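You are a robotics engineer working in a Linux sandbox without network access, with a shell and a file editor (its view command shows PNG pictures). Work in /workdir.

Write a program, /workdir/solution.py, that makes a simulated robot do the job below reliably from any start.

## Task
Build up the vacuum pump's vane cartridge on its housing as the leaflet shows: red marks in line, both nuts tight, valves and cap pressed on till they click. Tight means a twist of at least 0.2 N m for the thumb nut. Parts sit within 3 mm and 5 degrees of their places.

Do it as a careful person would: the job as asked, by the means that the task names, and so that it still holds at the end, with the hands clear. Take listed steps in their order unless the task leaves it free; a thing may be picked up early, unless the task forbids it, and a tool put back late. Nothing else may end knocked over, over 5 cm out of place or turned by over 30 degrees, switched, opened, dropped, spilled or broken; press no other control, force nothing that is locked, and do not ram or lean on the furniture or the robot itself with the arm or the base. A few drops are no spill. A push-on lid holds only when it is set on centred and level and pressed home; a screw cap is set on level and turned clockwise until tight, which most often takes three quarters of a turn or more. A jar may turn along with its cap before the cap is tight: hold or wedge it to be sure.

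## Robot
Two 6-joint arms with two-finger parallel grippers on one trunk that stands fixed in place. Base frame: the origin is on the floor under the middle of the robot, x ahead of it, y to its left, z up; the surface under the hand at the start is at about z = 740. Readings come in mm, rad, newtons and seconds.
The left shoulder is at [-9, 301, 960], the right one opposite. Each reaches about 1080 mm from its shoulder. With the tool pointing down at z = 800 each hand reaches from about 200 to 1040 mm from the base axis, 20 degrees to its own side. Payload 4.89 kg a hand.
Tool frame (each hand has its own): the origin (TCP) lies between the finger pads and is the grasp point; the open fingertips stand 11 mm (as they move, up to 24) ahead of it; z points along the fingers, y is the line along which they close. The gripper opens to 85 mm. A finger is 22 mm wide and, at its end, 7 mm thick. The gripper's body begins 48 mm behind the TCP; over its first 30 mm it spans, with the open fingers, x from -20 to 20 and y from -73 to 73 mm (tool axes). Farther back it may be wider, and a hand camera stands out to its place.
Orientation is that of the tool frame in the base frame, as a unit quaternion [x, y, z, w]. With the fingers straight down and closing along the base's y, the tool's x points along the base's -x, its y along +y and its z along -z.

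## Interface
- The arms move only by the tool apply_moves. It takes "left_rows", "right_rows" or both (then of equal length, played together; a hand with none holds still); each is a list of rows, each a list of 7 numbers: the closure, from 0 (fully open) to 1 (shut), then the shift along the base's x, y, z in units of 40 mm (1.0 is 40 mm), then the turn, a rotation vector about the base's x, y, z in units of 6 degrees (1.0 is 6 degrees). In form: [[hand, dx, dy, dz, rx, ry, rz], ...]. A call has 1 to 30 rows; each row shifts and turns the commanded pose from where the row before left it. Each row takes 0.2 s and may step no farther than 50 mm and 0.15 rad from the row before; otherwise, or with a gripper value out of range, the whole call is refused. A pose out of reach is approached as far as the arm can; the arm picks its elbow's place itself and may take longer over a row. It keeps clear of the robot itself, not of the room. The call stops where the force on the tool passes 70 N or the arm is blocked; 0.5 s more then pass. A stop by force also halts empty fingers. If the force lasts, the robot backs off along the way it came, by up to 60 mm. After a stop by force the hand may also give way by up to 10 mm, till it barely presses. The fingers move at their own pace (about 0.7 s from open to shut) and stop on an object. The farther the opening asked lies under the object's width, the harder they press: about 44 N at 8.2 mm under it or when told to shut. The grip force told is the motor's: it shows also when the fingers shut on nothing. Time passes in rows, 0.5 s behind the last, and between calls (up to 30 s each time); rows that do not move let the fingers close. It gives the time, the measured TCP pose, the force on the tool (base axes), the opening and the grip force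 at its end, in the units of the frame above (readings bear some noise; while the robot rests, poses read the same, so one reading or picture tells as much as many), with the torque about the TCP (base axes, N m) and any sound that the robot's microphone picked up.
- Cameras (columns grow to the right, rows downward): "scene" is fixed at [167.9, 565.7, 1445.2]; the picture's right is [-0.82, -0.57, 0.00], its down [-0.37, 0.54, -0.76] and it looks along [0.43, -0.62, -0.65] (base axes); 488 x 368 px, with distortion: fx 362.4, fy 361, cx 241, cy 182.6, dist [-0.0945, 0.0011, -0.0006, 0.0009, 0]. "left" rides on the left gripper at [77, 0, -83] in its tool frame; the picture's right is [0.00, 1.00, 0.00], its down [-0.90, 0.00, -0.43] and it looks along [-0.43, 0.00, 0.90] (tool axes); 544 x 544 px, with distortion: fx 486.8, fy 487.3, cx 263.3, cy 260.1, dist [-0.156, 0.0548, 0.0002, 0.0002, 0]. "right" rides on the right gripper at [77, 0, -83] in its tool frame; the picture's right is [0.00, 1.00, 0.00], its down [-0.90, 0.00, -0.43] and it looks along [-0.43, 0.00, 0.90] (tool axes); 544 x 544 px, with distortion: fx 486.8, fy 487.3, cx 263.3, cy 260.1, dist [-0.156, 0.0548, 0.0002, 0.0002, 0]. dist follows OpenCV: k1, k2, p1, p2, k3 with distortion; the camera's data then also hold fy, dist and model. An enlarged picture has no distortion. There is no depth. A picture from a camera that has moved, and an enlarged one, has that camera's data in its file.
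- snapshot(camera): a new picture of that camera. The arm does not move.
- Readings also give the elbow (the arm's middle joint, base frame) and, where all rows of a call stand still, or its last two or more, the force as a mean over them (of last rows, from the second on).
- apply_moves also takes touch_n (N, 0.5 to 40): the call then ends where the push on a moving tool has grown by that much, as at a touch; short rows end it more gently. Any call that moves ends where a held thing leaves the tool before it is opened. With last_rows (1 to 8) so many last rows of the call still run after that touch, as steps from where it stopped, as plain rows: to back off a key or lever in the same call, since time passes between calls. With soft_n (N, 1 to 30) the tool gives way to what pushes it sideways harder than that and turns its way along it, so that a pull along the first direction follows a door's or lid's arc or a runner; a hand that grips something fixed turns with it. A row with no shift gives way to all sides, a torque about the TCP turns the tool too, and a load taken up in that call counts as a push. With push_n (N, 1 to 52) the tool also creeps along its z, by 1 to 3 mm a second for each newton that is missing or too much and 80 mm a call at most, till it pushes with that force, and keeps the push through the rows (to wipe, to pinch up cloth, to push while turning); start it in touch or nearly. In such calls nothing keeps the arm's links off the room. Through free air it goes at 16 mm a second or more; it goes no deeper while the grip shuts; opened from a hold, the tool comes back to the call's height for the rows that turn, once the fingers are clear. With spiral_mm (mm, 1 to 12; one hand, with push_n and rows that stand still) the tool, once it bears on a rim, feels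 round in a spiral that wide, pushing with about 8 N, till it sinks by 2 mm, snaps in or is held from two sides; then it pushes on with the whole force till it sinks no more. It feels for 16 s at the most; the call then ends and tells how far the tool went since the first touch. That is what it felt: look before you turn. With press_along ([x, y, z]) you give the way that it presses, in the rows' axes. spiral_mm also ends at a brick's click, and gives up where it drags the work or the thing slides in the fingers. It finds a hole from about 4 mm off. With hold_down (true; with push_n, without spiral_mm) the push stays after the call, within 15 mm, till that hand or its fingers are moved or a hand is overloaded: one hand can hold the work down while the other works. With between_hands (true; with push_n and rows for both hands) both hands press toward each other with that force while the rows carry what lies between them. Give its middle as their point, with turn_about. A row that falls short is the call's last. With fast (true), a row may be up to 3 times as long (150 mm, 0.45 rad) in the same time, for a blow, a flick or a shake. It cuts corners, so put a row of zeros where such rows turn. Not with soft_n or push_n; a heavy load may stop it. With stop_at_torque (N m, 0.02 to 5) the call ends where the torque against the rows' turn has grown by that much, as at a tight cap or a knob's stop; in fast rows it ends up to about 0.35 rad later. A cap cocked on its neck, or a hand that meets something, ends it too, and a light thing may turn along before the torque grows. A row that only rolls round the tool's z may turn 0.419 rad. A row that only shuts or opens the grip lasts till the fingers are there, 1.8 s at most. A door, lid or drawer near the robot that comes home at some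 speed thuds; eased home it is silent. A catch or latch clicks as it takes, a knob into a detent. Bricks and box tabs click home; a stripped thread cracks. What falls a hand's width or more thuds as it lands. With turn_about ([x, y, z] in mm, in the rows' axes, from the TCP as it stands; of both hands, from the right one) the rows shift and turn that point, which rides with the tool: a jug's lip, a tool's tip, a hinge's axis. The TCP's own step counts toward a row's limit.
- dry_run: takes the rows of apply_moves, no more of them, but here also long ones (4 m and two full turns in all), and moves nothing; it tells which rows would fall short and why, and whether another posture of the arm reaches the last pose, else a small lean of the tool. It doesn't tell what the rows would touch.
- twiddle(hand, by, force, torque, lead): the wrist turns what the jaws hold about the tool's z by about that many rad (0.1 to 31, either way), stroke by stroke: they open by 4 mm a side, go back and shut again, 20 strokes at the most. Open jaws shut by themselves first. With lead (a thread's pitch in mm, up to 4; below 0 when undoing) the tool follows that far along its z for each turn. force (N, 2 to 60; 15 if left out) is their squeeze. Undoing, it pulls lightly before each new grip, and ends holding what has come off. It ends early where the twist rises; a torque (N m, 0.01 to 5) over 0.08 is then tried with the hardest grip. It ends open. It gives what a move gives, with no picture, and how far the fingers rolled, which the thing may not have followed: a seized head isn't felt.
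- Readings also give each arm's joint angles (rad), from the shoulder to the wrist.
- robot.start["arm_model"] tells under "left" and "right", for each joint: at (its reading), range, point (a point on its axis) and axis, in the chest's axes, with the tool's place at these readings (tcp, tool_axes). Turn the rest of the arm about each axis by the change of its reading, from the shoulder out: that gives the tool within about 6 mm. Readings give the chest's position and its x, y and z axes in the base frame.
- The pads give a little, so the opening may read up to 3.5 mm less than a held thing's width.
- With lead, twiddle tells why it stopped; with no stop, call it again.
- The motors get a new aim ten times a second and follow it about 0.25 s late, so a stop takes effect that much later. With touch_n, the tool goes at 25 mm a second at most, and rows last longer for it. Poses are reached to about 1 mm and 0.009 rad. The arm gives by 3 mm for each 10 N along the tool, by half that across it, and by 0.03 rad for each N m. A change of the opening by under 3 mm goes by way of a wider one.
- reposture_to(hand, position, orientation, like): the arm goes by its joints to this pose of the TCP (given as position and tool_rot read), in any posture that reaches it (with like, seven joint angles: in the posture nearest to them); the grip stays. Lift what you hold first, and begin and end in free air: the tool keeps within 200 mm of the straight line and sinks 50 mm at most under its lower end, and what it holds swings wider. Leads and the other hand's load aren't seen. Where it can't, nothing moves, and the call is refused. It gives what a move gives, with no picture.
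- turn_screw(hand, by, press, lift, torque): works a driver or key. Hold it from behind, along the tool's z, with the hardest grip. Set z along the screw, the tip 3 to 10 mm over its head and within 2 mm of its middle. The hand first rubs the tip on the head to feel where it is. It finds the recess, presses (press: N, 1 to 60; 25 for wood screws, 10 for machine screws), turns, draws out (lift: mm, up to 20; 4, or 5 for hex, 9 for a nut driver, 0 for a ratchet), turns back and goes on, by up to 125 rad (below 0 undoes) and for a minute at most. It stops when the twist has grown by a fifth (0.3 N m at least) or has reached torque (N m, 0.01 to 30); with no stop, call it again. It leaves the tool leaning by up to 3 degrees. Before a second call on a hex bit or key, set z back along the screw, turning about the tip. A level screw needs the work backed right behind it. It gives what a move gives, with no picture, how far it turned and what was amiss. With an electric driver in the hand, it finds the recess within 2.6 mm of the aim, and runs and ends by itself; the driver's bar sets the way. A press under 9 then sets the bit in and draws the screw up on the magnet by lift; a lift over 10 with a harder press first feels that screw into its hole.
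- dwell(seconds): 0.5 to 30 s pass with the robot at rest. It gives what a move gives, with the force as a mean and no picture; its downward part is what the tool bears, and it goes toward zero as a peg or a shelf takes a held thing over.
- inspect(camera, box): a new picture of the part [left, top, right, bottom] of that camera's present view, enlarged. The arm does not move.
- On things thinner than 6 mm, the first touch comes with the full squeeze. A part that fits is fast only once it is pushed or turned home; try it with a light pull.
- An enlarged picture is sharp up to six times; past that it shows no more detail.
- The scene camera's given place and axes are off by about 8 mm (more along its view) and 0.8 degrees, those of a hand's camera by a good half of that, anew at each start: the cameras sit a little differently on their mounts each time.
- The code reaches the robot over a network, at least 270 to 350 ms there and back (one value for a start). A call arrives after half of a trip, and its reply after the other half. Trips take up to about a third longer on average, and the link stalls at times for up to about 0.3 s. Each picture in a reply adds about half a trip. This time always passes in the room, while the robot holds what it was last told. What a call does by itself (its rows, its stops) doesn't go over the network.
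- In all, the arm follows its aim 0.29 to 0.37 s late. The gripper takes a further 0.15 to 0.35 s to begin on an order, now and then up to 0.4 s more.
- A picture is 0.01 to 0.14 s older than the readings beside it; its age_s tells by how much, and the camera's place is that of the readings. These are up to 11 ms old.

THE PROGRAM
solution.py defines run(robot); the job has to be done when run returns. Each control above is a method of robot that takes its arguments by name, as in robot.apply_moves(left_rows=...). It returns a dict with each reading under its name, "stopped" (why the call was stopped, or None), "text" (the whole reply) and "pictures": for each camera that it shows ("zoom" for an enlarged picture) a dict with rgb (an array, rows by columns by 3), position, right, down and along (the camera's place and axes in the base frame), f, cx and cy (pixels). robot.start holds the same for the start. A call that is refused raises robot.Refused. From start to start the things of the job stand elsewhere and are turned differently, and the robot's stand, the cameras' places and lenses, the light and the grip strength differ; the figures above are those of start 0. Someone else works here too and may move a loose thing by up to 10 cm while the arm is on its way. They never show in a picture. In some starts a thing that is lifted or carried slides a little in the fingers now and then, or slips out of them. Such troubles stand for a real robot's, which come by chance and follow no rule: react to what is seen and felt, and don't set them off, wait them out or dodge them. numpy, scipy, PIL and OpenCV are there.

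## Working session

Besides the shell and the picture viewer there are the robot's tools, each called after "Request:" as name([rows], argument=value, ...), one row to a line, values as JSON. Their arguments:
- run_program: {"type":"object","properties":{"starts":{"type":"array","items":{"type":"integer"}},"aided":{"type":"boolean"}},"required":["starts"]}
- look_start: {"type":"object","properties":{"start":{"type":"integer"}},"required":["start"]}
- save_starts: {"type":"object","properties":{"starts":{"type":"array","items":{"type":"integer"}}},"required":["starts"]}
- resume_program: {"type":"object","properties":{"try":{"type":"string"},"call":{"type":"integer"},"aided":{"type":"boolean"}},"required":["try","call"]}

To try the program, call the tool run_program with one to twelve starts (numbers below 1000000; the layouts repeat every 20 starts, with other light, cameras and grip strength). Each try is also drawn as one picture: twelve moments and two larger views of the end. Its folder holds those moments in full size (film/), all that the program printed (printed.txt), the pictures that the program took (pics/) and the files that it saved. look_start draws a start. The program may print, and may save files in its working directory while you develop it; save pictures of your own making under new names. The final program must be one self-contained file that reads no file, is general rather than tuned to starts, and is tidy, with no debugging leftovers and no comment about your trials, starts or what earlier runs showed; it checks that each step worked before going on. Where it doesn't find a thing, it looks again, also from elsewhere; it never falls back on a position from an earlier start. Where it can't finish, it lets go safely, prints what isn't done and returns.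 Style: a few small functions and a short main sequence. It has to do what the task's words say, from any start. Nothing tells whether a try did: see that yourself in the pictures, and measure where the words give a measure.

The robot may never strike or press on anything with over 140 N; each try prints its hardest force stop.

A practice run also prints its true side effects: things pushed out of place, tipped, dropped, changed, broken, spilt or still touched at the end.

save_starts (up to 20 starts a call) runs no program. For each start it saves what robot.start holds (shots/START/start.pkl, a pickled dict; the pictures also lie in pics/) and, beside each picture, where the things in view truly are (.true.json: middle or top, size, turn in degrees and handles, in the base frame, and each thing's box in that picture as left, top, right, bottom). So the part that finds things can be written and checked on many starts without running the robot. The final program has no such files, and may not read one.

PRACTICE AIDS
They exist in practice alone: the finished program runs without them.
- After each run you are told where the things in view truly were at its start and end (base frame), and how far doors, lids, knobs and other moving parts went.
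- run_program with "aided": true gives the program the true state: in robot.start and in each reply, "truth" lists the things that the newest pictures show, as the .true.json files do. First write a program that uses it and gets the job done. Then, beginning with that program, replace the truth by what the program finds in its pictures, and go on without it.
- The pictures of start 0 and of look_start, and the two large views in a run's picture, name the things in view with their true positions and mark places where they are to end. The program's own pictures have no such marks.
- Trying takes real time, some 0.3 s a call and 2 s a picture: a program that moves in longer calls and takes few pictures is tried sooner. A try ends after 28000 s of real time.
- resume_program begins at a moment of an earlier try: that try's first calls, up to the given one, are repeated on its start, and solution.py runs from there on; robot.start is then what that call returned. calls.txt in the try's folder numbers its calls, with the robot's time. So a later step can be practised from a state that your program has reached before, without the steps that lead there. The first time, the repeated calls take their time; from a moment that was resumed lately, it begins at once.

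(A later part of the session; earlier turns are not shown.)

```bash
SEATED = 2.2       # how far over its seat a part may seem to be when it is home
THREAD = 6.0       # how far over its seat a nut meets the thread
NUT_TORQUE = 0.4


def survey_poses(arm, offset):
    return [pose(x - offset, y, 1080 - offset, yaw, pitch) @ DOWN for x, y, yaw, pitch in SURVEY[arm.side]]


class Job:
    def __init__(self, robot):
        self.robot, self.arms = robot, [Arm(robot, "right"), Arm(robot, "left")]
        self.bench, self.arm, self.todo = None, self.arms[1], list(STEPS)

    # ---- getting about

    def use(self, arm):
        """Send the other arm to its rest before this one works."""
        if self.arm is not arm:
            self.travel(self.arm.rest)
        self.arm = arm

    def above(self, tool):
        """The pose over this one at which the hand and its load clear the studs."""
        hang = max(25, np.linalg.norm(self.arm.held.pose[:3, 3])) if self.arm.held else 25
        return raised(tool, max(0, self.bench.housing[2, 3] + STUD_TOP + 14 + hang - tool[2, 3]))

    def refuge(self, tool):
        """The nearest upright pose at which the hand may turn, clear of the leaflet and the wall."""
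        x, y, z = tool[:3, 3]
        x, y = min(x, self.bench.housing[0, 3] + 40 + 0.5 * (z - 900)), max(y, self.bench.walls[1].pose[1, 3] + 320)
        return pose(x, y, z, self.arm.twist(tool) - self.arm.twist(pose(x, y, z) @ DOWN)) @ DOWN

    def travel(self, goal):
        arm = self.arm
        if self.bench is None:
            return arm.move(goal)
        start, end = self.above(arm.tool), self.above(goal)
        if apart(start, end) < 15 and np.linalg.norm(turn_between(start, end)) < 10:
            return arm.move(goal)
        return arm.move(start, self.refuge(start), self.refuge(end), end, goal)

    def look_from(self, arm, tool):
        self.use(arm)
        arm.opening = FULL_OPENING
        self.travel(tool)
        return arm.snapshot()

    # ---- finding things

    def calibrate(self, guess):
        """Look at the housing from several sides, to learn its pose and the camera's mount."""
        arm, point, views = self.arm, guess[:3, 3], []
        ahead = -arm.twist(pose(*point) @ DOWN)
        level = [pose(*point + 130 * UP, ahead + turn) @ DOWN for turn in (-80, 80)]
        for tool in (aimed(point, 250, ahead, 12), level[0], aimed(point, 250, ahead, -20, 55),
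                     aimed(point, 250, ahead, -20, -55), level[1]):
            arm.move(tool)
            views.append(arm.close_up(point + 10 * UP, 85))
        found = calibrate(views, guess)
        say(arm.side, "housing", found.pose[:3, 3], heading(found.pose), found.score)
        if found.score < 0.5:
            raise Trouble(f"the {arm.side} camera does not make out the housing")
        arm.housing = found.pose
        return views

    def map_bench(self, offset):
        right, left = self.arms
        views = [self.look_from(right, tool) for tool in survey_poses(right, offset)]
        found = strongest([part for view in views for part in housings(view, BENCH_HEIGHT)])
        if not found:
            raise Trouble("the housing is not in sight")
        close = self.calibrate(found[0].pose)
        views += [self.look_from(left, tool) for tool in survey_poses(left, offset)]
        close += self.calibrate(right.housing)
        self.bench = Bench(right.housing, views)
        for view in views + close:
            self.bench.observe(view, self.wanted())
        for view in close:
            self.bench.search_tops(view, [SHORT_VANE])
        say("parts", [(p.kind.name, int(p.pose[0, 3]), int(p.pose[1, 3]), round(float(p.score), 2)) for p in self.bench.parts])

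    def explore(self):
        """Map the bench; where that fails, once more from other places."""
        try:
            self.map_bench(0)
        except Trouble as trouble:
            print(f"{trouble}; looking again")
            self.map_bench(40)

    def wanted(self):
        return [step.kind for step in self.todo]

    def lookouts(self, near):
        """Arms and poses to look from: round a likely spot, round the housing, then everywhere."""
        for point in (near, self.bench.housing[:3, 3]):
            arm = self.arms[int(point[1] > 100)]
            self.use(arm)
            for yaw in (0, 80, -80):
                yield arm, self.refuge(aimed([*point[:2], self.bench.z], 320, yaw))
        for offset in (0, 40):
            for arm in sorted(self.arms, key=lambda arm: arm is not self.arm):
                yield from ((arm, tool) for tool in survey_poses(arm, offset))

    def locate(self, kind):
        """The next part of a kind to take; if too few are known, they are searched for first."""
        bench, lookouts = self.bench, self.lookouts(self.arm.tool[:3, 3])
        while len(bench.parts_of(kind)) < self.wanted().count(kind) and (lookout := next(lookouts, None)):
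            bench.upset.add(kind)
            view = self.look_from(*lookout)
            bench.observe(view, self.wanted())
            bench.search_tops(view, [kind, *FALLEN.get(kind, [])])
            say("search", kind.name, [(p.kind.size, p.pose[:3, 3].round(), round(float(p.score), 2)) for p in bench.parts_of(kind)], view=view, parts=bench.parts)
        if not bench.parts_of(kind):
            raise Missing(f"no {kind.name} can be found")
        return max(bench.parts_of(kind), key=lambda part: part.score + overlap(part, bench.top()))

    # ---- planning

    def seat(self, arm, step):
        """A step's pose as an arm sees it; the vanes go where their rotor's slots are."""
        frame = self.bench.rotor if step.kind in (TALL_VANE, SHORT_VANE) and step.gates else np.eye(4)
        return arm.housing @ frame @ pose(step.x, step.y, step.z)

    def asides(self, kind, part=None):
        """Places in the open where a part can be set down, to be gripped anew."""
        bench = self.bench
        if kind is DOWEL:
            spots = [apply(inverse(bench.housing), pin.pose[:3, 3]) for pin in bench.pins()
                     if not any(overlap(pin, other) for other in bench.parts)]
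            return [Step(kind, x, y, z, (z + SLEEVE_DEPTH,), z + SLEEVE_DEPTH) for x, y, z in spots]
        return [Step(kind, x, y, -HOUSING_HEIGHT, (), period=180 * bool(kind.righted), gap=12)
                for x, y in bench.free_spots(kind, part)]

    def plan(self, part, step):
        """An arm, a grip and where it takes the part: to its place if possible, else a stage nearer."""
        kind, solids = part.kind, self.bench.obstacles(but=part)
        arms = sorted(self.arms, key=lambda arm: np.linalg.norm(part.pose[:3, 3] - arm.base) + 130 * (arm.side == "left"))
        ways = [(partial(plain_grips, kind, True), [step])] if kind is step.kind else \
            [(partial(turning_grips, kind), [step] * (step.kind is DOWEL) + self.asides(kind.righted, part))]
        for batches, goals in ways + [(partial(plain_grips, kind, False), self.asides(kind, part))]:
            for goal, arm in product(goals, arms):
                if grip := best_grip(arm, part, batches(), solids, goal, self.seat(arm, goal)):
                    return arm, grip, goal
        return min(arms, key=lambda arm: not in_reach(arm, raised(pose(*part.pose[:3, 3]) @ DOWN, 40))), None, None

    # ---- taking a part

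    def fetch(self, step):
        """Take up a part for a step; gives where it is to go, or None if it had to be freed first."""
        part = self.locate(step.kind)
        arm, grip, goal = self.plan(part, step)
        hover = grip.tool(part.pose) if grip and leaning(grip.pose) < 5 else aimed(part.pose[:3, 3], 230, 0)
        self.use(arm)
        view = self.look_from(arm, self.above(hover) if grip and leaning(grip.pose) < 5 else self.refuge(self.above(hover)))
        self.bench.observe(view, self.wanted())
        parts = sorted(self.bench.parts_of(step.kind), key=lambda other: apart(other.pose, part.pose))
        if not parts:
            raise Trouble(f"the {step.kind.name} is no longer there")
        arm, grip, goal = self.plan(parts[0], step)
        self.use(arm)
        if grip:
            self.pick(parts[0], grip)
        else:
            self.drag(parts[0])
        return goal

    def look_closely(self, part):
        """A part's exact pose, from an enlarged picture; it is struck from the map either way."""
        arm, kind = self.arm, part.kind
        guess = raised(part.pose, arm.housing[2, 3] - self.bench.housing[2, 3])
        view = arm.close_up(apply(guess, max(0.7 * kind.height, kind.height - 12) * UP), kind.size[0] + 16)
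        seen = refind(view, kind.above(max(part.sunk - 1, kind.height - 36)), guess, 4, 6 if kind.period else 0)
        say("look", kind.name, kind.size[3], arm.side, part.pose[:3, 3], seen.pose[:3, 3] - guess[:3, 3], seen.score, view=view, parts=[seen])
        self.bench.parts.remove(part)
        if seen.score < 0.38:
            self.bench.doubts.append(part)
            raise Trouble(f"the {kind.name} is not where it seemed to be")
        return seen.pose

    def pick(self, part, grip):
        arm, kind = self.arm, part.kind
        tool = grip.tool(part.pose)
        clear = part.pose[2, 3] + kind.height + 3 - apply(tool, [(x, 0, 24) for x in (-11, 11)])[:, 2].min()
        arm.opening = grip.opened
        self.travel(raised(tool, clear + 18))
        place = self.look_closely(part)
        tool, pads = grip.tool(place), 20 * UP
        solids = standing_out(self.bench.obstacles(but=part), part.pose[2, 3] + part.sunk)
        room = min(clearances(arm, [tool], grip.points(grip.opened - grip.width), solids)[0], (grip.opened - grip.width) / 2)
        arm.settle(raised(tool, clear), pads, np.clip(room - 2, 0.7, 20))
        arm.move(raised(tool, -2 * (kind.height < 6)), pace=4, touch_n=5)
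        if arm.tool[2, 3] - tool[2, 3] > 2.5:
            self.bench.parts.append(part)
            self.bench.bumps += [post(pose(*apply(arm.tool, (0, side * (grip.opened / 2 + 3), 24))), 0, 0, 3, 0) for side in (-1, 1)]
            raise Trouble(f"the fingers met something beside the {kind.name}")
        if kind.height > 6:
            arm.settle(tool, pads, 0.8 if abs(grip.pose[0, 3]) > 2 or kind.bite < 7 else 1.6)
        slip = apply(inverse(arm.tool) @ tool, pads) - pads
        arm.set_fingers(grip.width - 10)
        say("gripped", arm.width, "room", room, "grip", grip.pose[:3, 3], round(leaning(grip.pose)), grip.opened, "slip", slip)
        if not grip.fits(arm.width):
            raise Trouble(f"the fingers missed the {kind.name}")
        arm.held = replace(grip.carried, pose=nudged(grip.carried.pose, slip * [1, 0, 1]))

    def drag(self, part):
        """Slide a part that is too hemmed in to grip out into the open."""
        arm = self.arm
        way = best_drag(arm, part, self.bench.obstacles(but=part))
        if way is None:
            self.bench.parts.remove(part)
            self.bench.doubts.append(part)
            raise Trouble(f"there is no room to take the {part.kind.name}")
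        tool, shift = way
        say("drag", part.kind.name, part.pose[:3, 3], tool[:3, 3], shift)
        self.travel(raised(tool, 30))
        tool = nudged(tool, self.look_closely(part)[:3, 3] - part.pose[:3, 3])
        arm.set_fingers(0)
        arm.settle(raised(tool, 16), 20 * UP, 0.8)
        arm.lower(tool[2, 3] - 3, 3)
        arm.move(nudged(arm.tool, shift), pace=3, push_n=6)
        say("dragged", arm.tool[:3, 3] - tool[:3, 3])
        arm.move(self.above(arm.tool))

    # ---- setting a part on

    def measure_grip(self):
        """See how the part sits in the fingers, for it may have slid."""
        arm, grip = self.arm, self.arm.held
        kind, swing = grip.kind, 2.0 if grip.kind is DOWEL else 0.5
        view = arm.close_up(apply(arm.tool @ grip.pose, kind.height / 2 * UP), max(kind.size[0], kind.height / 2.5) + 14)
        expected, pads = view.tool @ grip.pose, apply(inverse(grip.pose), 20 * UP)
        steady = fit([view], kind, expected, (0.4, 0.3, 0.3, swing / 2, swing, 0.4), 1.5 * swing + 0.5, view.tool, pads)
        slid = max((fit([view], kind, raised(expected, -depth), (1, 0.3, 2, swing / 2, 2, 0.5), swing + 1, view.tool, pads)
                    for depth in (2, 4, 6, 8)), key=lambda part: part.score)
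        seen = slid if slid.score > max(0.5, steady.score + 0.12) else steady
        say("in hand", arm.width, *[w for p in (steady, slid) for w in ((inverse(view.tool) @ p.pose)[:3, 3] - grip.pose[:3, 3], turn_between(grip.pose, inverse(view.tool) @ p.pose), p.score)], "SLID" * int(seen is slid), view=view, parts=[seen, Part(kind, expected)])
        if seen is slid or (kind is DOWEL and seen.score > 0.4):
            arm.held = replace(grip, pose=inverse(view.tool) @ seen.pose)

    def bring(self, step):
        """Carry the held part over its seat and line it up with what guides it; gives the seat."""
        arm = self.arm
        _, seat = best_setting(arm, arm.held, step, self.seat(arm, step), self.bench.obstacles())
        if seat is None:
            raise Trouble(f"the place for the {step.kind.name} is out of reach")
        self.travel(self.above(arm.held.tool(seat)))
        self.measure_grip()
        if not step.gates:
            arm.move(arm.held.tool(raised(seat, 32)))
        for gate in step.gates:
            tool = arm.held.tool(raised(seat, gate + 3 - step.z))
            arm.move(tool, pace=5, touch_n=6)
            if arm.tool[2, 3] - tool[2, 3] > 3:
                say("stopped before gate", arm.tool[2, 3] - tool[2, 3])
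                break
            arm.settle(tool, arm.held.pose[:3, 3], 0.65)
            say("off by", apply(arm.tool, arm.held.pose[:3, 3]) - apply(tool, arm.held.pose[:3, 3]), turn_between(tool, arm.tool))
        return seat

    def sink(self, step, seat):
        """Lower the held part, and wiggle it where it catches; gives how far it stays short."""
        arm = self.arm
        goal = arm.held.tool(raised(seat, arm.held.lift(step.surface - step.z) + THREAD * (step.finish == "screw")))
        arm.lower(goal[2, 3] - 2, 6)
        say("lowered", arm.tool[2, 3] - goal[2, 3])
        for radius, twist in ((1.6, 0), (2.4, 0.8), (3.2, 0.8)):
            if arm.tool[2, 3] - goal[2, 3] > SEATED and step.gates:
                arm.wiggle(goal[:2, 3], radius, twist * bool(step.kind.period))
                say("wiggled", arm.tool[:3, 3] - goal[:3, 3], turn_between(goal, arm.tool))
        return arm.tool[2, 3] - goal[2, 3]

    def press(self, clicks):
        """Press the held part till it has clicked."""
        arm = self.arm
        for force in (22, 34, 46):
            if arm.clicks == clicks:
                arm.move(raised(arm.tool, -force / 3 - 3), pace=2, touch_n=force)
                say("pressed", force, arm.tool[2, 3], arm.clicks - clicks)
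        return arm.clicks > clicks

    def screw(self):
        """Turn the held nut down till it is tight."""
        arm = self.arm
        for _ in range(4):
            reply = arm.note(self.robot.twiddle(hand=arm.side, by=31, force=15, torque=NUT_TORQUE, lead=1.0))
            arm.held, arm.opening = None, arm.width
            say("twiddled", arm.tool[2, 3], reply["stopped"], reply.get("fingers rolled"))
            if reply["stopped"]:
                return "rose to the torque" in reply["stopped"]
        return False

    def put(self, step):
        """Set the held part at a place and let go; tells whether it was felt to be home."""
        arm, clicks, entry = self.arm, self.arm.clicks, max(step.gates, default=step.z + 8)
        margin = 15 if step.kind is DOWEL else 3

        def caught():
            part = arm.tool @ arm.held.pose
            return apart(part, self.seat(arm, step)) < 4 and part[2, 3] - arm.housing[2, 3] < entry - margin

        for _ in range(3):
            seat = arm.tool @ arm.held.pose if caught() else self.bring(step)
            home = self.sink(step, raised(seat, self.seat(arm, step)[2, 3] - seat[2, 3])) < SEATED
            if home or (caught() and not step.finish):
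                break
            arm.move(self.above(arm.tool))
        else:
            raise Trouble(f"the {step.kind.name} will not go into its place")
        if step.finish:
            home = self.screw() if step.finish == "screw" else self.press(clicks)
        if arm.held:
            arm.set_fingers(arm.held.width + step.gap)
        arm.move(self.above(arm.tool))
        if step not in self.todo:
            place = raised(seat, self.bench.housing[2, 3] + step.z - seat[2, 3])
            self.bench.parts.append(Part(step.kind, place, 1.0, step.surface - step.z))
        return home

    # ---- checking

    def check(self, step, felt):
        """Look at a step's place; a part that is there but not home goes back on the map."""
        arm, bench, seat = self.arm, self.bench, self.seat(self.arm, step)
        arm.opening = FULL_OPENING
        self.travel(self.above(aimed(apply(arm.housing, 40 * UP), 190, 0, -6)))
        view = arm.close_up(apply(arm.housing, (step.z + min(step.kind.height, 74)) * UP), 62)
        seen = find_over(view, step.kind, seat, max(step.gates) - step.z + 2)
        height = seen.pose[2, 3] - seat[2, 3]
        say("check", step.kind.name, felt, (inverse(seat) @ seen.pose)[:3, 3], turn_between(seat, seen.pose)[2], seen.score, view=view, parts=[seen, Part(seen.kind, seat)])
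        proud = seen.score > 0.5 and height > SEATED + 0.6
        if not proud and (felt or (seen.score > 0.5 and not step.finish)):
            bench.add(Part(step.kind, bench.housing @ inverse(arm.housing) @ seat))
            bench.watch_rotor(view, arm.housing)
            say("rotor", bench.rotor[:2, 3], heading(bench.rotor))
            return True
        if seen.score > 0.5:
            place = bench.housing @ inverse(arm.housing) @ seen.pose
            bench.parts.append(Part(step.kind, place, 1.0, max(0, step.surface - step.z - height)))
        return False

    def recover(self, step):
        """Get the hand clear and empty; tells whether the part has come to its place after all."""
        arm = self.arm
        say("recover", arm.tool[:3, 3], arm.width)
        if not arm.held:
            arm.set_fingers(max(arm.opening, arm.width + 5))
        arm.move(self.above(arm.tool))
        if arm.held:
            self.set_aside()
            return False
        return apart(arm.tool, self.bench.housing) < 70 and self.check(step, False)

    def set_aside(self):
        arm, solids = self.arm, self.bench.obstacles()
        goals = self.asides(arm.held.kind)
        if not goals:
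            raise Trouble(f"there is no place to set down the {arm.held.kind.name}")
        self.put(max(goals, key=lambda goal: min(3, best_setting(arm, arm.held, goal, self.seat(arm, goal), solids)[0])))

    def complete(self, step):
        """Do one step, with as many fresh tries as it takes, within reason."""
        troubled, self.bench.bumps, self.bench.doubts = False, [], []
        for _ in range(ATTEMPTS):
            try:
                if troubled and self.recover(step):
                    return
                troubled, goal = False, self.fetch(step)
                if goal is step and self.check(step, self.put(step)):
                    return
                if goal not in (step, None):
                    self.put(goal)
            except Trouble as trouble:
                print(trouble)
                troubled = True
        raise Trouble(f"the {step.kind.name} could not be set in its place")

    def withdraw(self):
        """Set down whatever is still held and take the hand away."""
        with suppress(Trouble, self.robot.Refused):
            if self.arm.held:
                self.set_aside()
        with suppress(Trouble, self.robot.Refused):
            self.travel(self.arm.rest)


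def run(robot):
    job = Job(robot)
    try:
        job.explore()
        while job.todo:
            checkpoint(job)
            job.complete(job.todo[0])
            job.todo.pop(0)
    except (Trouble, Missing, robot.Refused) as reason:
        print(f"Stopped, as {reason}. Not done: {', '.join(kind.name for kind in job.wanted())}.")
    job.withdraw()
EOF
python3 - <<'EOF'
s=open('src/a_shapes.py').read()
s=s.replace("from dataclasses import dataclass, field, replace\nfrom functools import cache, cached_property","from contextlib import suppress\nfrom dataclasses import dataclass, field, replace\nfrom functools import cache, cached_property, partial\nfrom itertools import product")
s=s.replace('''    score: float = 1.0

    @property''','''    score: float = 1.0
    sunk: float = 0.0  # how deep it stands in a hole or slot

    @property''')
s=s.replace('''def distance_outside(''','''def top_of(solid):
    return solid.pose[2, 3] + solid.size[3]


def distance_outside(''')
s=s.replace('''UP = np.array([0.0, 0.0, 1.0])
''','''UP = np.array([0.0, 0.0, 1.0])


class Trouble(Exception):
    """Something went wrong in a way that calls for a fresh look and another try."""


class Missing(Exception):
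    """A part cannot be found anywhere."""
''')
s=s.replace('''VALVE = round_kind("exhaust valve", "green", 7, 12, 0.35, 11.3, bite=8)''','''VALVE = round_kind("exhaust valve", "green", 7, 12, 0.35, 11.3, bite=6)''')
s=s.replace('''STUD_TOP, SHAFT_TOP, HOUSING_HEIGHT, FLANGE_HEIGHT, RACK_HEIGHT = 87.2, 57.0, 40.0, 12.0, 16.0''','''STUD_TOP, SHAFT_TOP, HOUSING_HEIGHT, FLANGE_HEIGHT = 87.2, 57.0, 40.0, 12.0
SLOTS, SLEEVES = [(x, -18.0) for x in (-54, -18, 18, 54)], [(-36.0, 18.0), (36.0, 18.0)]
RACK_HEIGHT, SLOT_DEPTH, SLEEVE_TOP, SLEEVE_DEPTH = 16.0, 4.0, 38.0, 25.6''')
s=s.replace('''*[mark(x, 18, 38, 6, 12) for x in (-36, 36)],
                       *[mark(x, -18, RACK_HEIGHT, 0.2, 12, 7, 2.5) for x in (-54, -18, 18, 54)]]))''','''*[mark(x, y, SLEEVE_TOP, 6) for x, y in SLEEVES],
                       *[mark(x, y, RACK_HEIGHT, 0.2, 12, 7, 2.5) for x, y in SLOTS]]))''')
open('src/a_shapes.py','w').write(s)

s=open('src/d_arm.py').read()
s=s.replace('''class Trouble(Exception):
    """A step went wrong in a way that calls for a fresh look."""


''','')
s=s.replace('''        self.opening = FULL_OPENING
        self.housing''','''        self.opening, self.clicks = FULL_OPENING, 0
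        self.housing''')
s=s.replace('''        self.width = reply[self.side + "_width"]
''','''        self.width = reply[self.side + "_width"]
        self.clicks += any(sound in reply["text"] for sound in ("snap", "click"))
''')
s=s.replace('''                raise Trouble(f"the {self.held.kind.name} is not in the fingers")''','''                name, self.held = self.held.kind.name, None
                raise Trouble(f"the {name} has left the fingers")''')
open('src/d_arm.py','w').write(s)

s=open('src/b_vision.py').read()
s=s.replace("def fit(views, kind, guess, sigmas, reach, axes=np.eye(4)):","def fit(views, kind, guess, sigmas, reach, axes=np.eye(4), pivot=(0, 0, 0)):")
s=s.replace("        frame[:3, 3] = found[:3, 3]\n","        frame[:3, 3] = apply(found, pivot)\n")
s=s.replace("        found = nudged(found, frame[:3, :3] @ step[:3], frame[:3, :3] @ step[3:])\n","        found = nudged(frame, frame[:3, :3] @ step[:3], frame[:3, :3] @ step[3:]) @ inverse(frame) @ found\n")
s=s.replace('''    edges, yaws = kind.edges, np.arange(0, 180, 12.0)
''','''    edges, yaws = kind.edges, np.arange(0, 180, 12.0 if a < 20 else 4.0)
''').replace("    elif b > 10:\n","    elif b > 20:\n")
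s=s.replace('''def housings(''','''def find_over(view, kind, seat, height):
    """Find a part by its top, at its seat or up to some height over it."""
    top = kind.above(kind.height - (9 if kind is DOWEL else 3))
    spots = seat[:3, 3] + np.outer(np.arange(-1, height, 0.5), UP)
    scores, _ = scan(view, top.edges, spots, [heading(seat)], 1)
    starts = [seat, pose(*spots[scores.argmax()], heading(seat))]
    found = [fit([view], top, start, (0.6, 0.6, 2, 0, 0, 2 if kind.period else 0), 1.3) for start in starts]
    return found[1] if found[1].score > found[0].score + 0.1 else found[0]


def housings(''')
s=s.replace('''    camera, done = views[0].camera, np.zeros(11)
''','''    camera, done = views[0].camera, np.zeros(11)
    camera.error, camera.scale = np.eye(4), 1.0
''')
open('src/b_vision.py','w').write(s)

s=open('src/c_bench.py').read()
a=s.index("class Bench:")
s=s[:a]+'''class Bench:
    """What is known of the bench: its fixtures, the loose parts, other things and what is built."""

    def __init__(self, housing, views):
        self.housing, self.z = housing, housing[2, 3] - HOUSING_HEIGHT
        self.floor = housing @ pose(z=-HOUSING_HEIGHT)
        self.flange = Solid(self.floor, (64, 44, 3, FLANGE_HEIGHT))
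        self.leaflet, self.walls = find_leaflet(views, self.floor), find_walls(views, self.z)
        racks = [rack for view in views for rack in detect(view, [RACK], self.z, self.open_pixels(view, [self.leaflet]))]
        if not racks:
            raise Trouble("the rack is not in sight")
        self.rack = strongest(racks)[0]
        self.built = [Solid(self.floor, (*PLATE, HOUSING_HEIGHT))]
        self.rotor = np.eye(4)  # how the top rotor sits in the housing's frame
        self.parts, self.clutter = self.pins(), []
        self.upset = set()      # the kinds that may have fallen over
        self.doubts, self.bumps = [], []  # sightings that did not hold, and what the fingers have met

    def pins(self):
        return [Part(DOWEL, self.rack.pose @ pose(x, y, SLEEVE_TOP - SLEEVE_DEPTH), 1.0, SLEEVE_DEPTH) for x, y in SLEEVES]

    def parts_of(self, kind):
        return [part for part in self.parts if part.kind.upright is kind]

    def top(self):
        """The topmost plate of the stack."""
        return [solid for solid in self.built if solid.size[:3] == PLATE][-1]

    def add(self, part):
        self.built.append(part)
        if part.kind is COVER:
            self.built += [post(part.pose, 0, 0, 8.6, 17), *[post(part.pose, x, y, 3, 18.3) for x, y in NIPPLES]]

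    def fixtures(self):
        """All that stands fast but the flange and the walls."""
        floor, rack = self.floor, self.rack.pose
        return [self.leaflet, self.rack, Solid(rack, (97, 11, 1, 6)), *[post(rack, x, y, 7, SLEEVE_TOP) for x, y in SLEEVES],
                Solid(self.housing, (5.1, 3.5, 1, SHAFT_TOP)), *[post(self.housing, x, y, 3, STUD_TOP) for x, y in STUDS],
                *[post(floor, x, y, 5.5, FLANGE_HEIGHT + 5) for x in (-56, 56) for y in (-36, 36)], *self.built]

    def obstacles(self, but=None):
        loose = [thing for thing in self.parts + self.clutter if but is None or not overlap(thing, but)]
        return [*self.fixtures(), self.flange, *self.walls, *loose, *self.bumps]

    def free_spots(self, kind, but=None):
        """The most open spot in front of the housing on each side, in the housing's frame."""
        solids, best = self.obstacles(but), []
        for side in (1, -1):
            spots = np.array([(side * x, y, 0) for x in range(0, 250, 15) for y in range(-300, -90, 15)], float)
            room = np.min([distance_outside(solid.size, apply(inverse(solid.pose) @ self.floor, spots))
                           for solid in solids], axis=0) - kind.size[0]
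            worths = np.minimum(room, 70) - 0.03 * np.linalg.norm(spots, axis=1)
            best.append((worths.max(), *spots[worths.argmax(), :2]))
        return [(x, y) for _, x, y in sorted(best, reverse=True)]

    def open_pixels(self, view, solids):
        """The pixels near bare wood that these solids do not cover."""
        reach = 45 * view.pixels_per_mm(view.on_plane(view.centre[None], self.z)[0])
        near = cv2.distanceTransform(np.uint8(~view.colours["wood"]), cv2.DIST_L2, 3) < reach
        return near & view.clear & ~silhouettes(view, solids + self.walls, self.z, 2)

    def in_view(self, view, thing):
        return (apply(inverse(view.pose), thing.pose[:3, 3])[2] > 50
                and view.share(view.clear, surround(thing, 0, min(thing.size[3], 24))) > 0.9)

    def keep(self, found):
        """Put parts on the map, but for those that a close look has twice failed to show."""
        found = [part for part in found
                 if sum(doubt.kind is part.kind and overlap(doubt, part) for doubt in self.doubts) < 2]
        self.parts = strongest(found + [part for part in self.parts if part.score > 0.25])

    def observe(self, view, wanted):
        """Bring the loose things up to date with one picture."""
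        perched = [part for part in self.parts if part.pose[2, 3] > self.z + 5]
        free = self.open_pixels(view, [*self.fixtures(), self.flange, *perched])
        found = []
        for family in FAMILIES:
            kinds = [kind for kind in family if kind in wanted]
            new = detect(view, kinds, self.z, free) if kinds else []
            for kind in self.upset.intersection(kinds):
                new += [part for fallen in FALLEN.get(kind, []) for part in detect(view, [fallen], self.z, free)]
            if family[0].colour != "black":
                free &= ~silhouettes(view, new, self.z, 1.5)
            found += [part for part in new if not any(overlap(part, solid) for solid in (self.flange, self.rack))]
        for part in self.parts:
            if part not in perched and self.in_view(view, part):
                part.score *= 0.85 * (view.share(view.colours["wood"], surround(part, -1, part.size[3])) < 0.5)
        self.keep(found + self.racked_vanes(view) * (TALL_VANE in wanted))
        self.note_clutter(view, free)

    def racked_vanes(self, view):
        slots = [Part(TALL_VANE, self.rack.pose @ pose(x, y, RACK_HEIGHT - SLOT_DEPTH), 0.9, SLOT_DEPTH) for x, y in SLOTS]
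        return [vane for vane in slots if self.in_view(view, vane)
                and view.share(view.colours["brown"], np.vstack([surround(vane, -1.5, z) for z in (12, 21)])) > 0.5]

    def note_clutter(self, view, free):
        """Keep as an obstacle whatever else lies on the wood."""
        scale = view.pixels_per_mm(view.on_plane(view.centre[None], self.z)[0])
        rest = free & ~view.colours["wood"] & ~silhouettes(view, [*self.fixtures(), self.flange, *self.parts], self.z, 5)
        rest = cv2.morphologyEx(np.uint8(rest), cv2.MORPH_OPEN, np.ones((int(3 * scale) + 1,) * 2))
        self.clutter = [thing for thing in self.clutter if not self.in_view(view, thing)]
        for contour in cv2.findContours(rest, cv2.RETR_EXTERNAL, cv2.CHAIN_APPROX_SIMPLE)[0]:
            (x, y), (length, width), yaw = cv2.minAreaRect(np.float32(view.on_plane(contour[:, 0], self.z)[:, :2]))
            thing = Solid(pose(x, y, self.z, yaw), (length / 2, width / 2, 1, min(60, 1.5 * min(length, width))))
            if max(length, width) < 120 and view.share(view.colours["wood"], surround(thing, 4, 0)) > 0.6:
                self.clutter.append(thing)

    def search_tops(self, view, kinds):
        """Look for small parts that rest on the flange, the rack or the stack."""
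        for support in (self.flange, self.rack, self.top()):
            z = top_of(support)
            layer = Solid(raised(support.pose, support.size[3]), (*support.size[:3], 6))
            free = view.clear & silhouettes(view, [layer], z, 6) & ~silhouettes(view, standing_out(self.fixtures(), z), z, 0)
            for kind in kinds:
                if kind.size[1] < 20:
                    self.keep([part for part in detect(view, [kind], z, free, 12) if overlap(part, support)])

    def watch_rotor(self, view, housing):
        """Note how the top rotor sits, as long as it is in sight."""
        rotors = [part for part in self.built if isinstance(part, Part) and part.kind in (TALL_ROTOR, SHORT_ROTOR)]
        if rotors and top_of(rotors[-1]) > top_of(self.top()) - 2:
            seat = housing @ inverse(self.housing) @ rotors[-1].pose
            seen = fit([view], rotors[-1].kind.above(12), seat, (0.4, 0.4, 0, 0, 0, 4), 1.5)
            self.rotor = inverse(seat) @ seen.pose if seen.score > 0.4 else np.eye(4)
'''
open('src/c_bench.py','w').write(s)
EOF
cat > dev/debug.py <<'EOF'


# ---- dev only
import pickle, time, re, traceback, sys, base64, zlib
np.set_printoptions(precision=2, suppress=True, linewidth=200)
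_N, _CALLS, _T, _SPY = [0], [0], [0.0], []
_KINDS = [SEAL, TALL_ROTOR, SHORT_ROTOR, TALL_STATOR, SHORT_STATOR, TALL_VANE, SHORT_VANE, MIDDLE_PLATE, COVER, DOWEL, COLLAR, NUT, CAP, VALVE, HOUSING, RACK]
_KINDS += [f for k in _KINDS for f in FALLEN.get(k, [])]
def _kid(kind): return next(i for i, k in enumerate(_KINDS) if k.name == kind.name and k.size == kind.size and np.allclose(k.turn, kind.turn))
def say(*words, view=None, parts=()):
    tag = ""
    if view is not None:
        _N[0] += 1; tag = f"[v{_N[0]}]"
        im = view.rgb[..., ::-1].copy()
        for p in (parts if words[0] == "search" else parts[:1]):
            e = moved(p.kind.edges, p.pose); e = e[showing(e, view.pose[:3, 3])]
            for u in view.project(e[:, 0]):
                if abs(u).max() < 2000: cv2.circle(im, (int(u[0] * 8), int(u[1] * 8)), 6, (0, 255, 0), -1, cv2.LINE_AA, 3)
        cv2.imwrite(f"v{_N[0]:03d}.jpg", im)
        pickle.dump((words[0], view.picture, view.camera.error, view.camera.scale, view.camera.offset, view.camera.wood, [(_kid(p.kind), p.pose, p.score) for p in parts], _SPY[0].truth), open(f"v{_N[0]:03d}.pkl", "wb"))
        if _SPY[0].truth and words[0] in ("check", "search"):
            tag += " T:" + str([(t["centre"], t.get("tilt")) for t in _SPY[0].truth if t["name"] == words[1]])
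    print(f"c{_CALLS[0]} {_T[0]:.0f}s", *[f"{w:.2f}" if isinstance(w, float) else w for w in words], tag, flush=True)
_view_init = View.__init__
def _init(self, picture, camera):
    _view_init(self, picture, camera); self.picture = dict(picture)
View.__init__ = _init
def _pack(x):
    if isinstance(x, Part): return ("P", _kid(x.kind), x.pose, float(x.score), x.sunk)
    if isinstance(x, Solid): return ("S", x.pose, x.size)
    if isinstance(x, Grip): return ("G", _kid(x.kind), x.pose, x.width, x.opened)
    if isinstance(x, set): return ("K", [_kid(k) for k in x])
    if isinstance(x, list): return [_pack(v) for v in x]
    return x
def _unpack(x):
    if isinstance(x, list): return [_unpack(v) for v in x]
    if isinstance(x, tuple) and isinstance(x[0], str):
        return {"P": lambda k, *r: Part(_KINDS[k], *r), "S": Solid, "G": lambda k, *r: Grip(_KINDS[k], *r), "K": lambda l: {_KINDS[k] for k in l}}[x[0]](*x[1:])
    return x
def checkpoint(job):
    state = dict(bench={k: _pack(v) for k, v in vars(job.bench).items()}, todo=len(job.todo), arm=job.arms.index(job.arm),
                 arms=[(dict(vars(a.camera), offsets=a.camera.offsets[-9:]), a.housing, a.opening, _pack(a.held), {k: (v if k != "rgb" else [0] * len(v)) for k, v in a.lens.items()}, a.base) for a in job.arms])
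    pickle.dump(state, open(f"state_{_CALLS[0]:04d}.pkl", "wb"))
    if job.todo and not job.arm.held: say("== step", len(STEPS) - len(job.todo), job.todo[0].kind.name)
def restore(job, state):
    job.bench = Bench.__new__(Bench); vars(job.bench).update({k: _unpack(v) for k, v in state["bench"].items()})
    job.todo, job.arm = STEPS[len(STEPS) - state["todo"]:], job.arms[state["arm"]]
    for a, (cam, a.housing, a.opening, held, a.lens, a.base) in zip(job.arms, state["arms"]):
        vars(a.camera).update(cam); a.held = _unpack(held)
class _Spy:
    def __init__(s, robot): s.r = robot; s.start = robot.start; s.Refused = robot.Refused; s.truth = None; _SPY.append(s)
    def __getattr__(s, name):
        def call(**a):
            _CALLS[0] += 1
            r = getattr(s.r, name)(**a)
            _T[0] = r.get("t", _T[0])
            heard = [(k, v) for k, v in r.items() if "sound" in k or "heard" in k]
            if (r.get("stopped") and "as much as was asked" not in r["stopped"]) or heard: say("  !", name, (r.get("stopped") or "")[:110], heard)
            if r.get("truth"): s.truth = r["truth"]
            return r
        return call
STATE = None
_run = run
def run(robot):
    t = time.process_time()
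    if STATE:
        robot.start["pictures"] = {"left": None, "right": None}
        def explore(job): restore(job, pickle.loads(zlib.decompress(base64.b64decode(STATE)))); resumed(job)
        Job.explore = explore
    try: _run(_Spy(robot))
    except Exception: traceback.print_exc(file=sys.stdout)
    say("cpu", time.process_time() - t)
    print("." * 1500)
def resumed(job): pass
EOF
cat > dev/lib.py <<'EOF'
import glob,pickle,json,sys,time
sys.path.insert(0,'/workdir/dev')
from mont import mont
for _f in sorted(glob.glob('/workdir/src/*.py'))+['/workdir/dev/debug.py']: exec(compile(open(_f).read(),_f,'exec'))
def say(*a,**k): pass
def draw(view,parts,label=True):
    im=view.rgb[...,::-1].copy()
    for p in parts:
        e=moved(p.kind.edges,p.pose); e=e[showing(e,view.pose[:3,3])]
        for u in view.project(e[:,0]):
            if abs(u).max()<3000: cv2.circle(im,(int(u[0]*8),int(u[1]*8)),4,(0,255,0),-1,cv2.LINE_AA,3)
        u=view.project(p.pose[:3,3])
        if label and abs(u).max()<3000: cv2.putText(im,f'{p.kind.name[:9]} {p.score:.2f}',(int(u[0])+8,int(u[1])-8),0,.4,(0,0,255),1)
    return im
def survey_log(d):
    L=pickle.load(open(d+'/log.pkl','rb')); C={'left':Camera(),'right':Camera()}
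    for p in L: p['v']=C[p['h']].view(p,p['tool'][0])
    T={(t['name'],*t['centre']):t for p in L if p.get('truth') for t in p['truth']}
    return L,C,list(T.values())
def calibrated_log(d,close=False):
    L,C,T=survey_log(d); c=pickle.load(open('/workdir/dev/cal.pkl','rb'))[d]
    for h in C: C[h].error,C[h].scale=c[h][:2]
    if close: return [p['v'] for p in L if p['tag']!='survey']
    return [p['v'] for p in L if p['tag']=='survey'],T,c['H']
KINDS={k.name:k for k in _KINDS if not k.righted}
def loadv(f):
    label,pic,err,scale,off,wood,parts=pickle.load(open(f,'rb'))[:7]
    c=Camera(); c.error,c.scale,c.offset,c.wood=err,scale,off,wood
    return label,View(pic,c),[Part(KINDS[n] if isinstance(n,str) else _KINDS[n],p,s) for n,p,s in parts]
class FakeRobot:
    class Refused(Exception): pass
    def __init__(s,k=0): s.start=pickle.load(open(f'/workdir/shots/{k}/start.pkl','rb'))
def load_job(f):
    j=Job(FakeRobot()); restore(j,pickle.load(open(f,'rb'))); return j
EOF
cat > dev/t_plan.py <<'EOF'
exec(open('/workdir/dev/lib.py').read())
import multiprocessing as mp
def one(d):
    V,T,H=calibrated_log(d)
    j=Job(FakeRobot(d.split("start")[1])); j.bench=b=Bench(H,V)
    for a in j.arms: a.housing=H
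    for v in V: b.observe(v,j.wanted())
    for v in calibrated_log(d,True): b.observe(v,j.wanted()); b.search_tops(v,[SHORT_VANE])
    s=d[9:]+': '; t0=time.time()
    for k in set(j.wanted()):
        if len(b.parts_of(k))!=j.wanted().count(k): s+=f"COUNT {k.name} {[(round(float(p.score),2),*p.pose[:3,3].astype(int).tolist()) for p in b.parts_of(k)]}; "
    for st in STEPS:
        if b.parts_of(st.kind):
            p=max(b.parts_of(st.kind),key=lambda p:p.score)
            a,g,goal=j.plan(p,st); b.parts.remove(p)
            if not g: s+=f'DRAG {st.kind.name}; '
            else:
                t=g.tool(p.pose)
                room=clearances(a,[t],g.points(g.opened-g.width),standing_out(b.obstacles(p),p.pose[2,3]+p.sunk))[0]; room2=best_setting(a,g,goal,j.seat(a,goal),b.obstacles())[0]
                if goal is not st or room<2.3 or room2<.6 or d.endswith('t3'): s+=f"{st.kind.name} {a.side[0]} {'' if goal is st else 'VIA'} x{g.pose[0,3]:.0f} l{leaning(g.pose):.0f} {room:.1f}/{room2:.1f}; "
        b.add(Part(st.kind,H@pose(st.x,st.y,st.z)))
    return s+f' t={time.time()-t0:.0f}'
with mp.Pool(2) as P:
    for s in P.imap(one,[glob.glob(f'runs/00[78]_start{k}')[0] for k in sys.argv[1:]]): print(s,flush=True)
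EOF
export OMP_NUM_THREADS=1 OPENBLAS_NUM_THREADS=1; ./build.sh; time python3 dev/t_plan.py 1 2 3 4 5 7 9 12
```

```text
start1: COUNT short vane [(0.68, 710, -120, 752), (0.56, 647, -221, 740), (0.42, 738, -117, 752), (0.37, 575, 96, 740)]; COUNT tall stator []; tall vane r  x4 l0 2.2/0.7; tall vane r  x-4 l0 2.2/0.7; short vane r  x-7 l0 1.9/1.7;  t=27
start2: COUNT tall vane [(0.9, 725, -206, 752)]; COUNT short vane [(0.81, 719, -337, 740), (0.7, 762, -337, 739), (0.65, 603, -21, 740), (0.47, 738, -117, 752)]; tall vane r  x4 l0 2.2/0.7; DRAG short vane; DRAG short vane;  t=54
start3: COUNT thumb nut [(0.72, 634, -191, 740)]; COUNT tall vane [(0.9, 727, -205, 752)]; COUNT short vane [(0.73, 724, -337, 740), (0.72, 618, -384, 740), (0.54, 607, 32, 740), (0.41, 632, 118, 740)]; COUNT tall stator []; shaft seal r  x0 l0 6.0/4.0; tall rotor l  x0 l0 6.0/6.0; tall vane r  x4 l0 2.2/0.7; middle plate l  x-18 l0 5.0/6.0; short rotor r  x0 l0 6.0/6.0; short stator l  x0 l0 6.0/6.0; DRAG short vane; short vane r  x4 l0 6.0/2.3; end cover r  x0 l0 6.0/6.0; dowel pin r  x0 l0 6.0/5.4; dowel pin r  x0 l0 6.0/4.3; spacer collar r  x0 l0 6.0/3.3; spacer collar r  x0 l0 6.0/4.0; thumb nut r  x0 l0 6.0/6.0; bearing cap r  x3 l0 3.0/2.6; exhaust valve r  x7 l0 3.2/1.3; exhaust valve r  x7 l0 6.0/1.3;  t=41
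start4: COUNT short stator []; tall stator l VIA x-24 l0 6.0/6.0; tall vane r  x-4 l0 2.2/0.7; tall vane r  x4 l0 2.2/0.7; middle plate r VIA x-36 l0 6.0/6.0; short vane r VIA x-9 l0 4.5/6.0; spacer collar r VIA x1 l12 6.0/6.0; thumb nut r VIA x-5 l0 6.0/6.0;  t=18
start5: COUNT short vane [(0.82, 489, -383, 740), (0.76, 724, -337, 740), (0.71, 767, -337, 740), (0.64, 602, -442, 740), (0.43, 678, 121, 740), (0.42, 738, -116, 752)]; COUNT tall stator []; tall vane r  x4 l0 2.2/0.7; tall vane r  x-4 l0 2.2/0.7; middle plate r VIA x-36 l0 6.0/6.0; DRAG short vane;  t=28
start7: COUNT thumb nut [(0.67, 685, -440, 740)]; COUNT short vane [(0.63, 488, -295, 740), (0.6, 811, -293, 740), (0.54, 710, -163, 780), (0.43, 727, -216, 752)]; tall vane r  x-4 l0 2.2/0.7; tall vane r  x4 l0 2.2/0.7;  t=23
start9: COUNT short vane [(0.82, 677, -23, 752), (0.76, 509, -437, 740), (0.75, 724, -337, 740), (0.44, 721, -54, 780)]; tall vane r  x4 l0 2.2/0.7; tall vane r  x-4 l0 2.2/0.7; short vane r VIA x-6 l12 5.2/6.0;  t=25
start12: COUNT short vane []; tall vane r  x4 l0 2.2/0.7; tall vane r  x-4 l0 2.2/0.7;  t=16
real	4m21.698s
user	8m19.211s
sys	0m8.434s
```

```bash
cd /workdir && ls && wc -l src/*.py dev/*.py
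```

```text
build.sh
dev
pics
runs
shots
solution.py
src
start0
   286 src/a_shapes.py
   371 src/b_vision.py
   167 src/c_bench.py
   143 src/d_arm.py
   205 src/e_plan.py
   423 src/f_job.py
    34 dev/base.py
    56 dev/collect.py
    74 dev/debug.py
    16 dev/exp_head.py
    69 dev/geo.py
    34 dev/lib.py
    14 dev/mont.py
    12 dev/prep.py
  1201 dev/solution_run010.py
    24 dev/t_det.py
    14 dev/t_hand.py
    17 dev/t_house.py
    18 dev/t_joint.py
    24 dev/t_plan.py
    28 dev/t_shape.py
     5 dev/t_show.py
  3235 total
```

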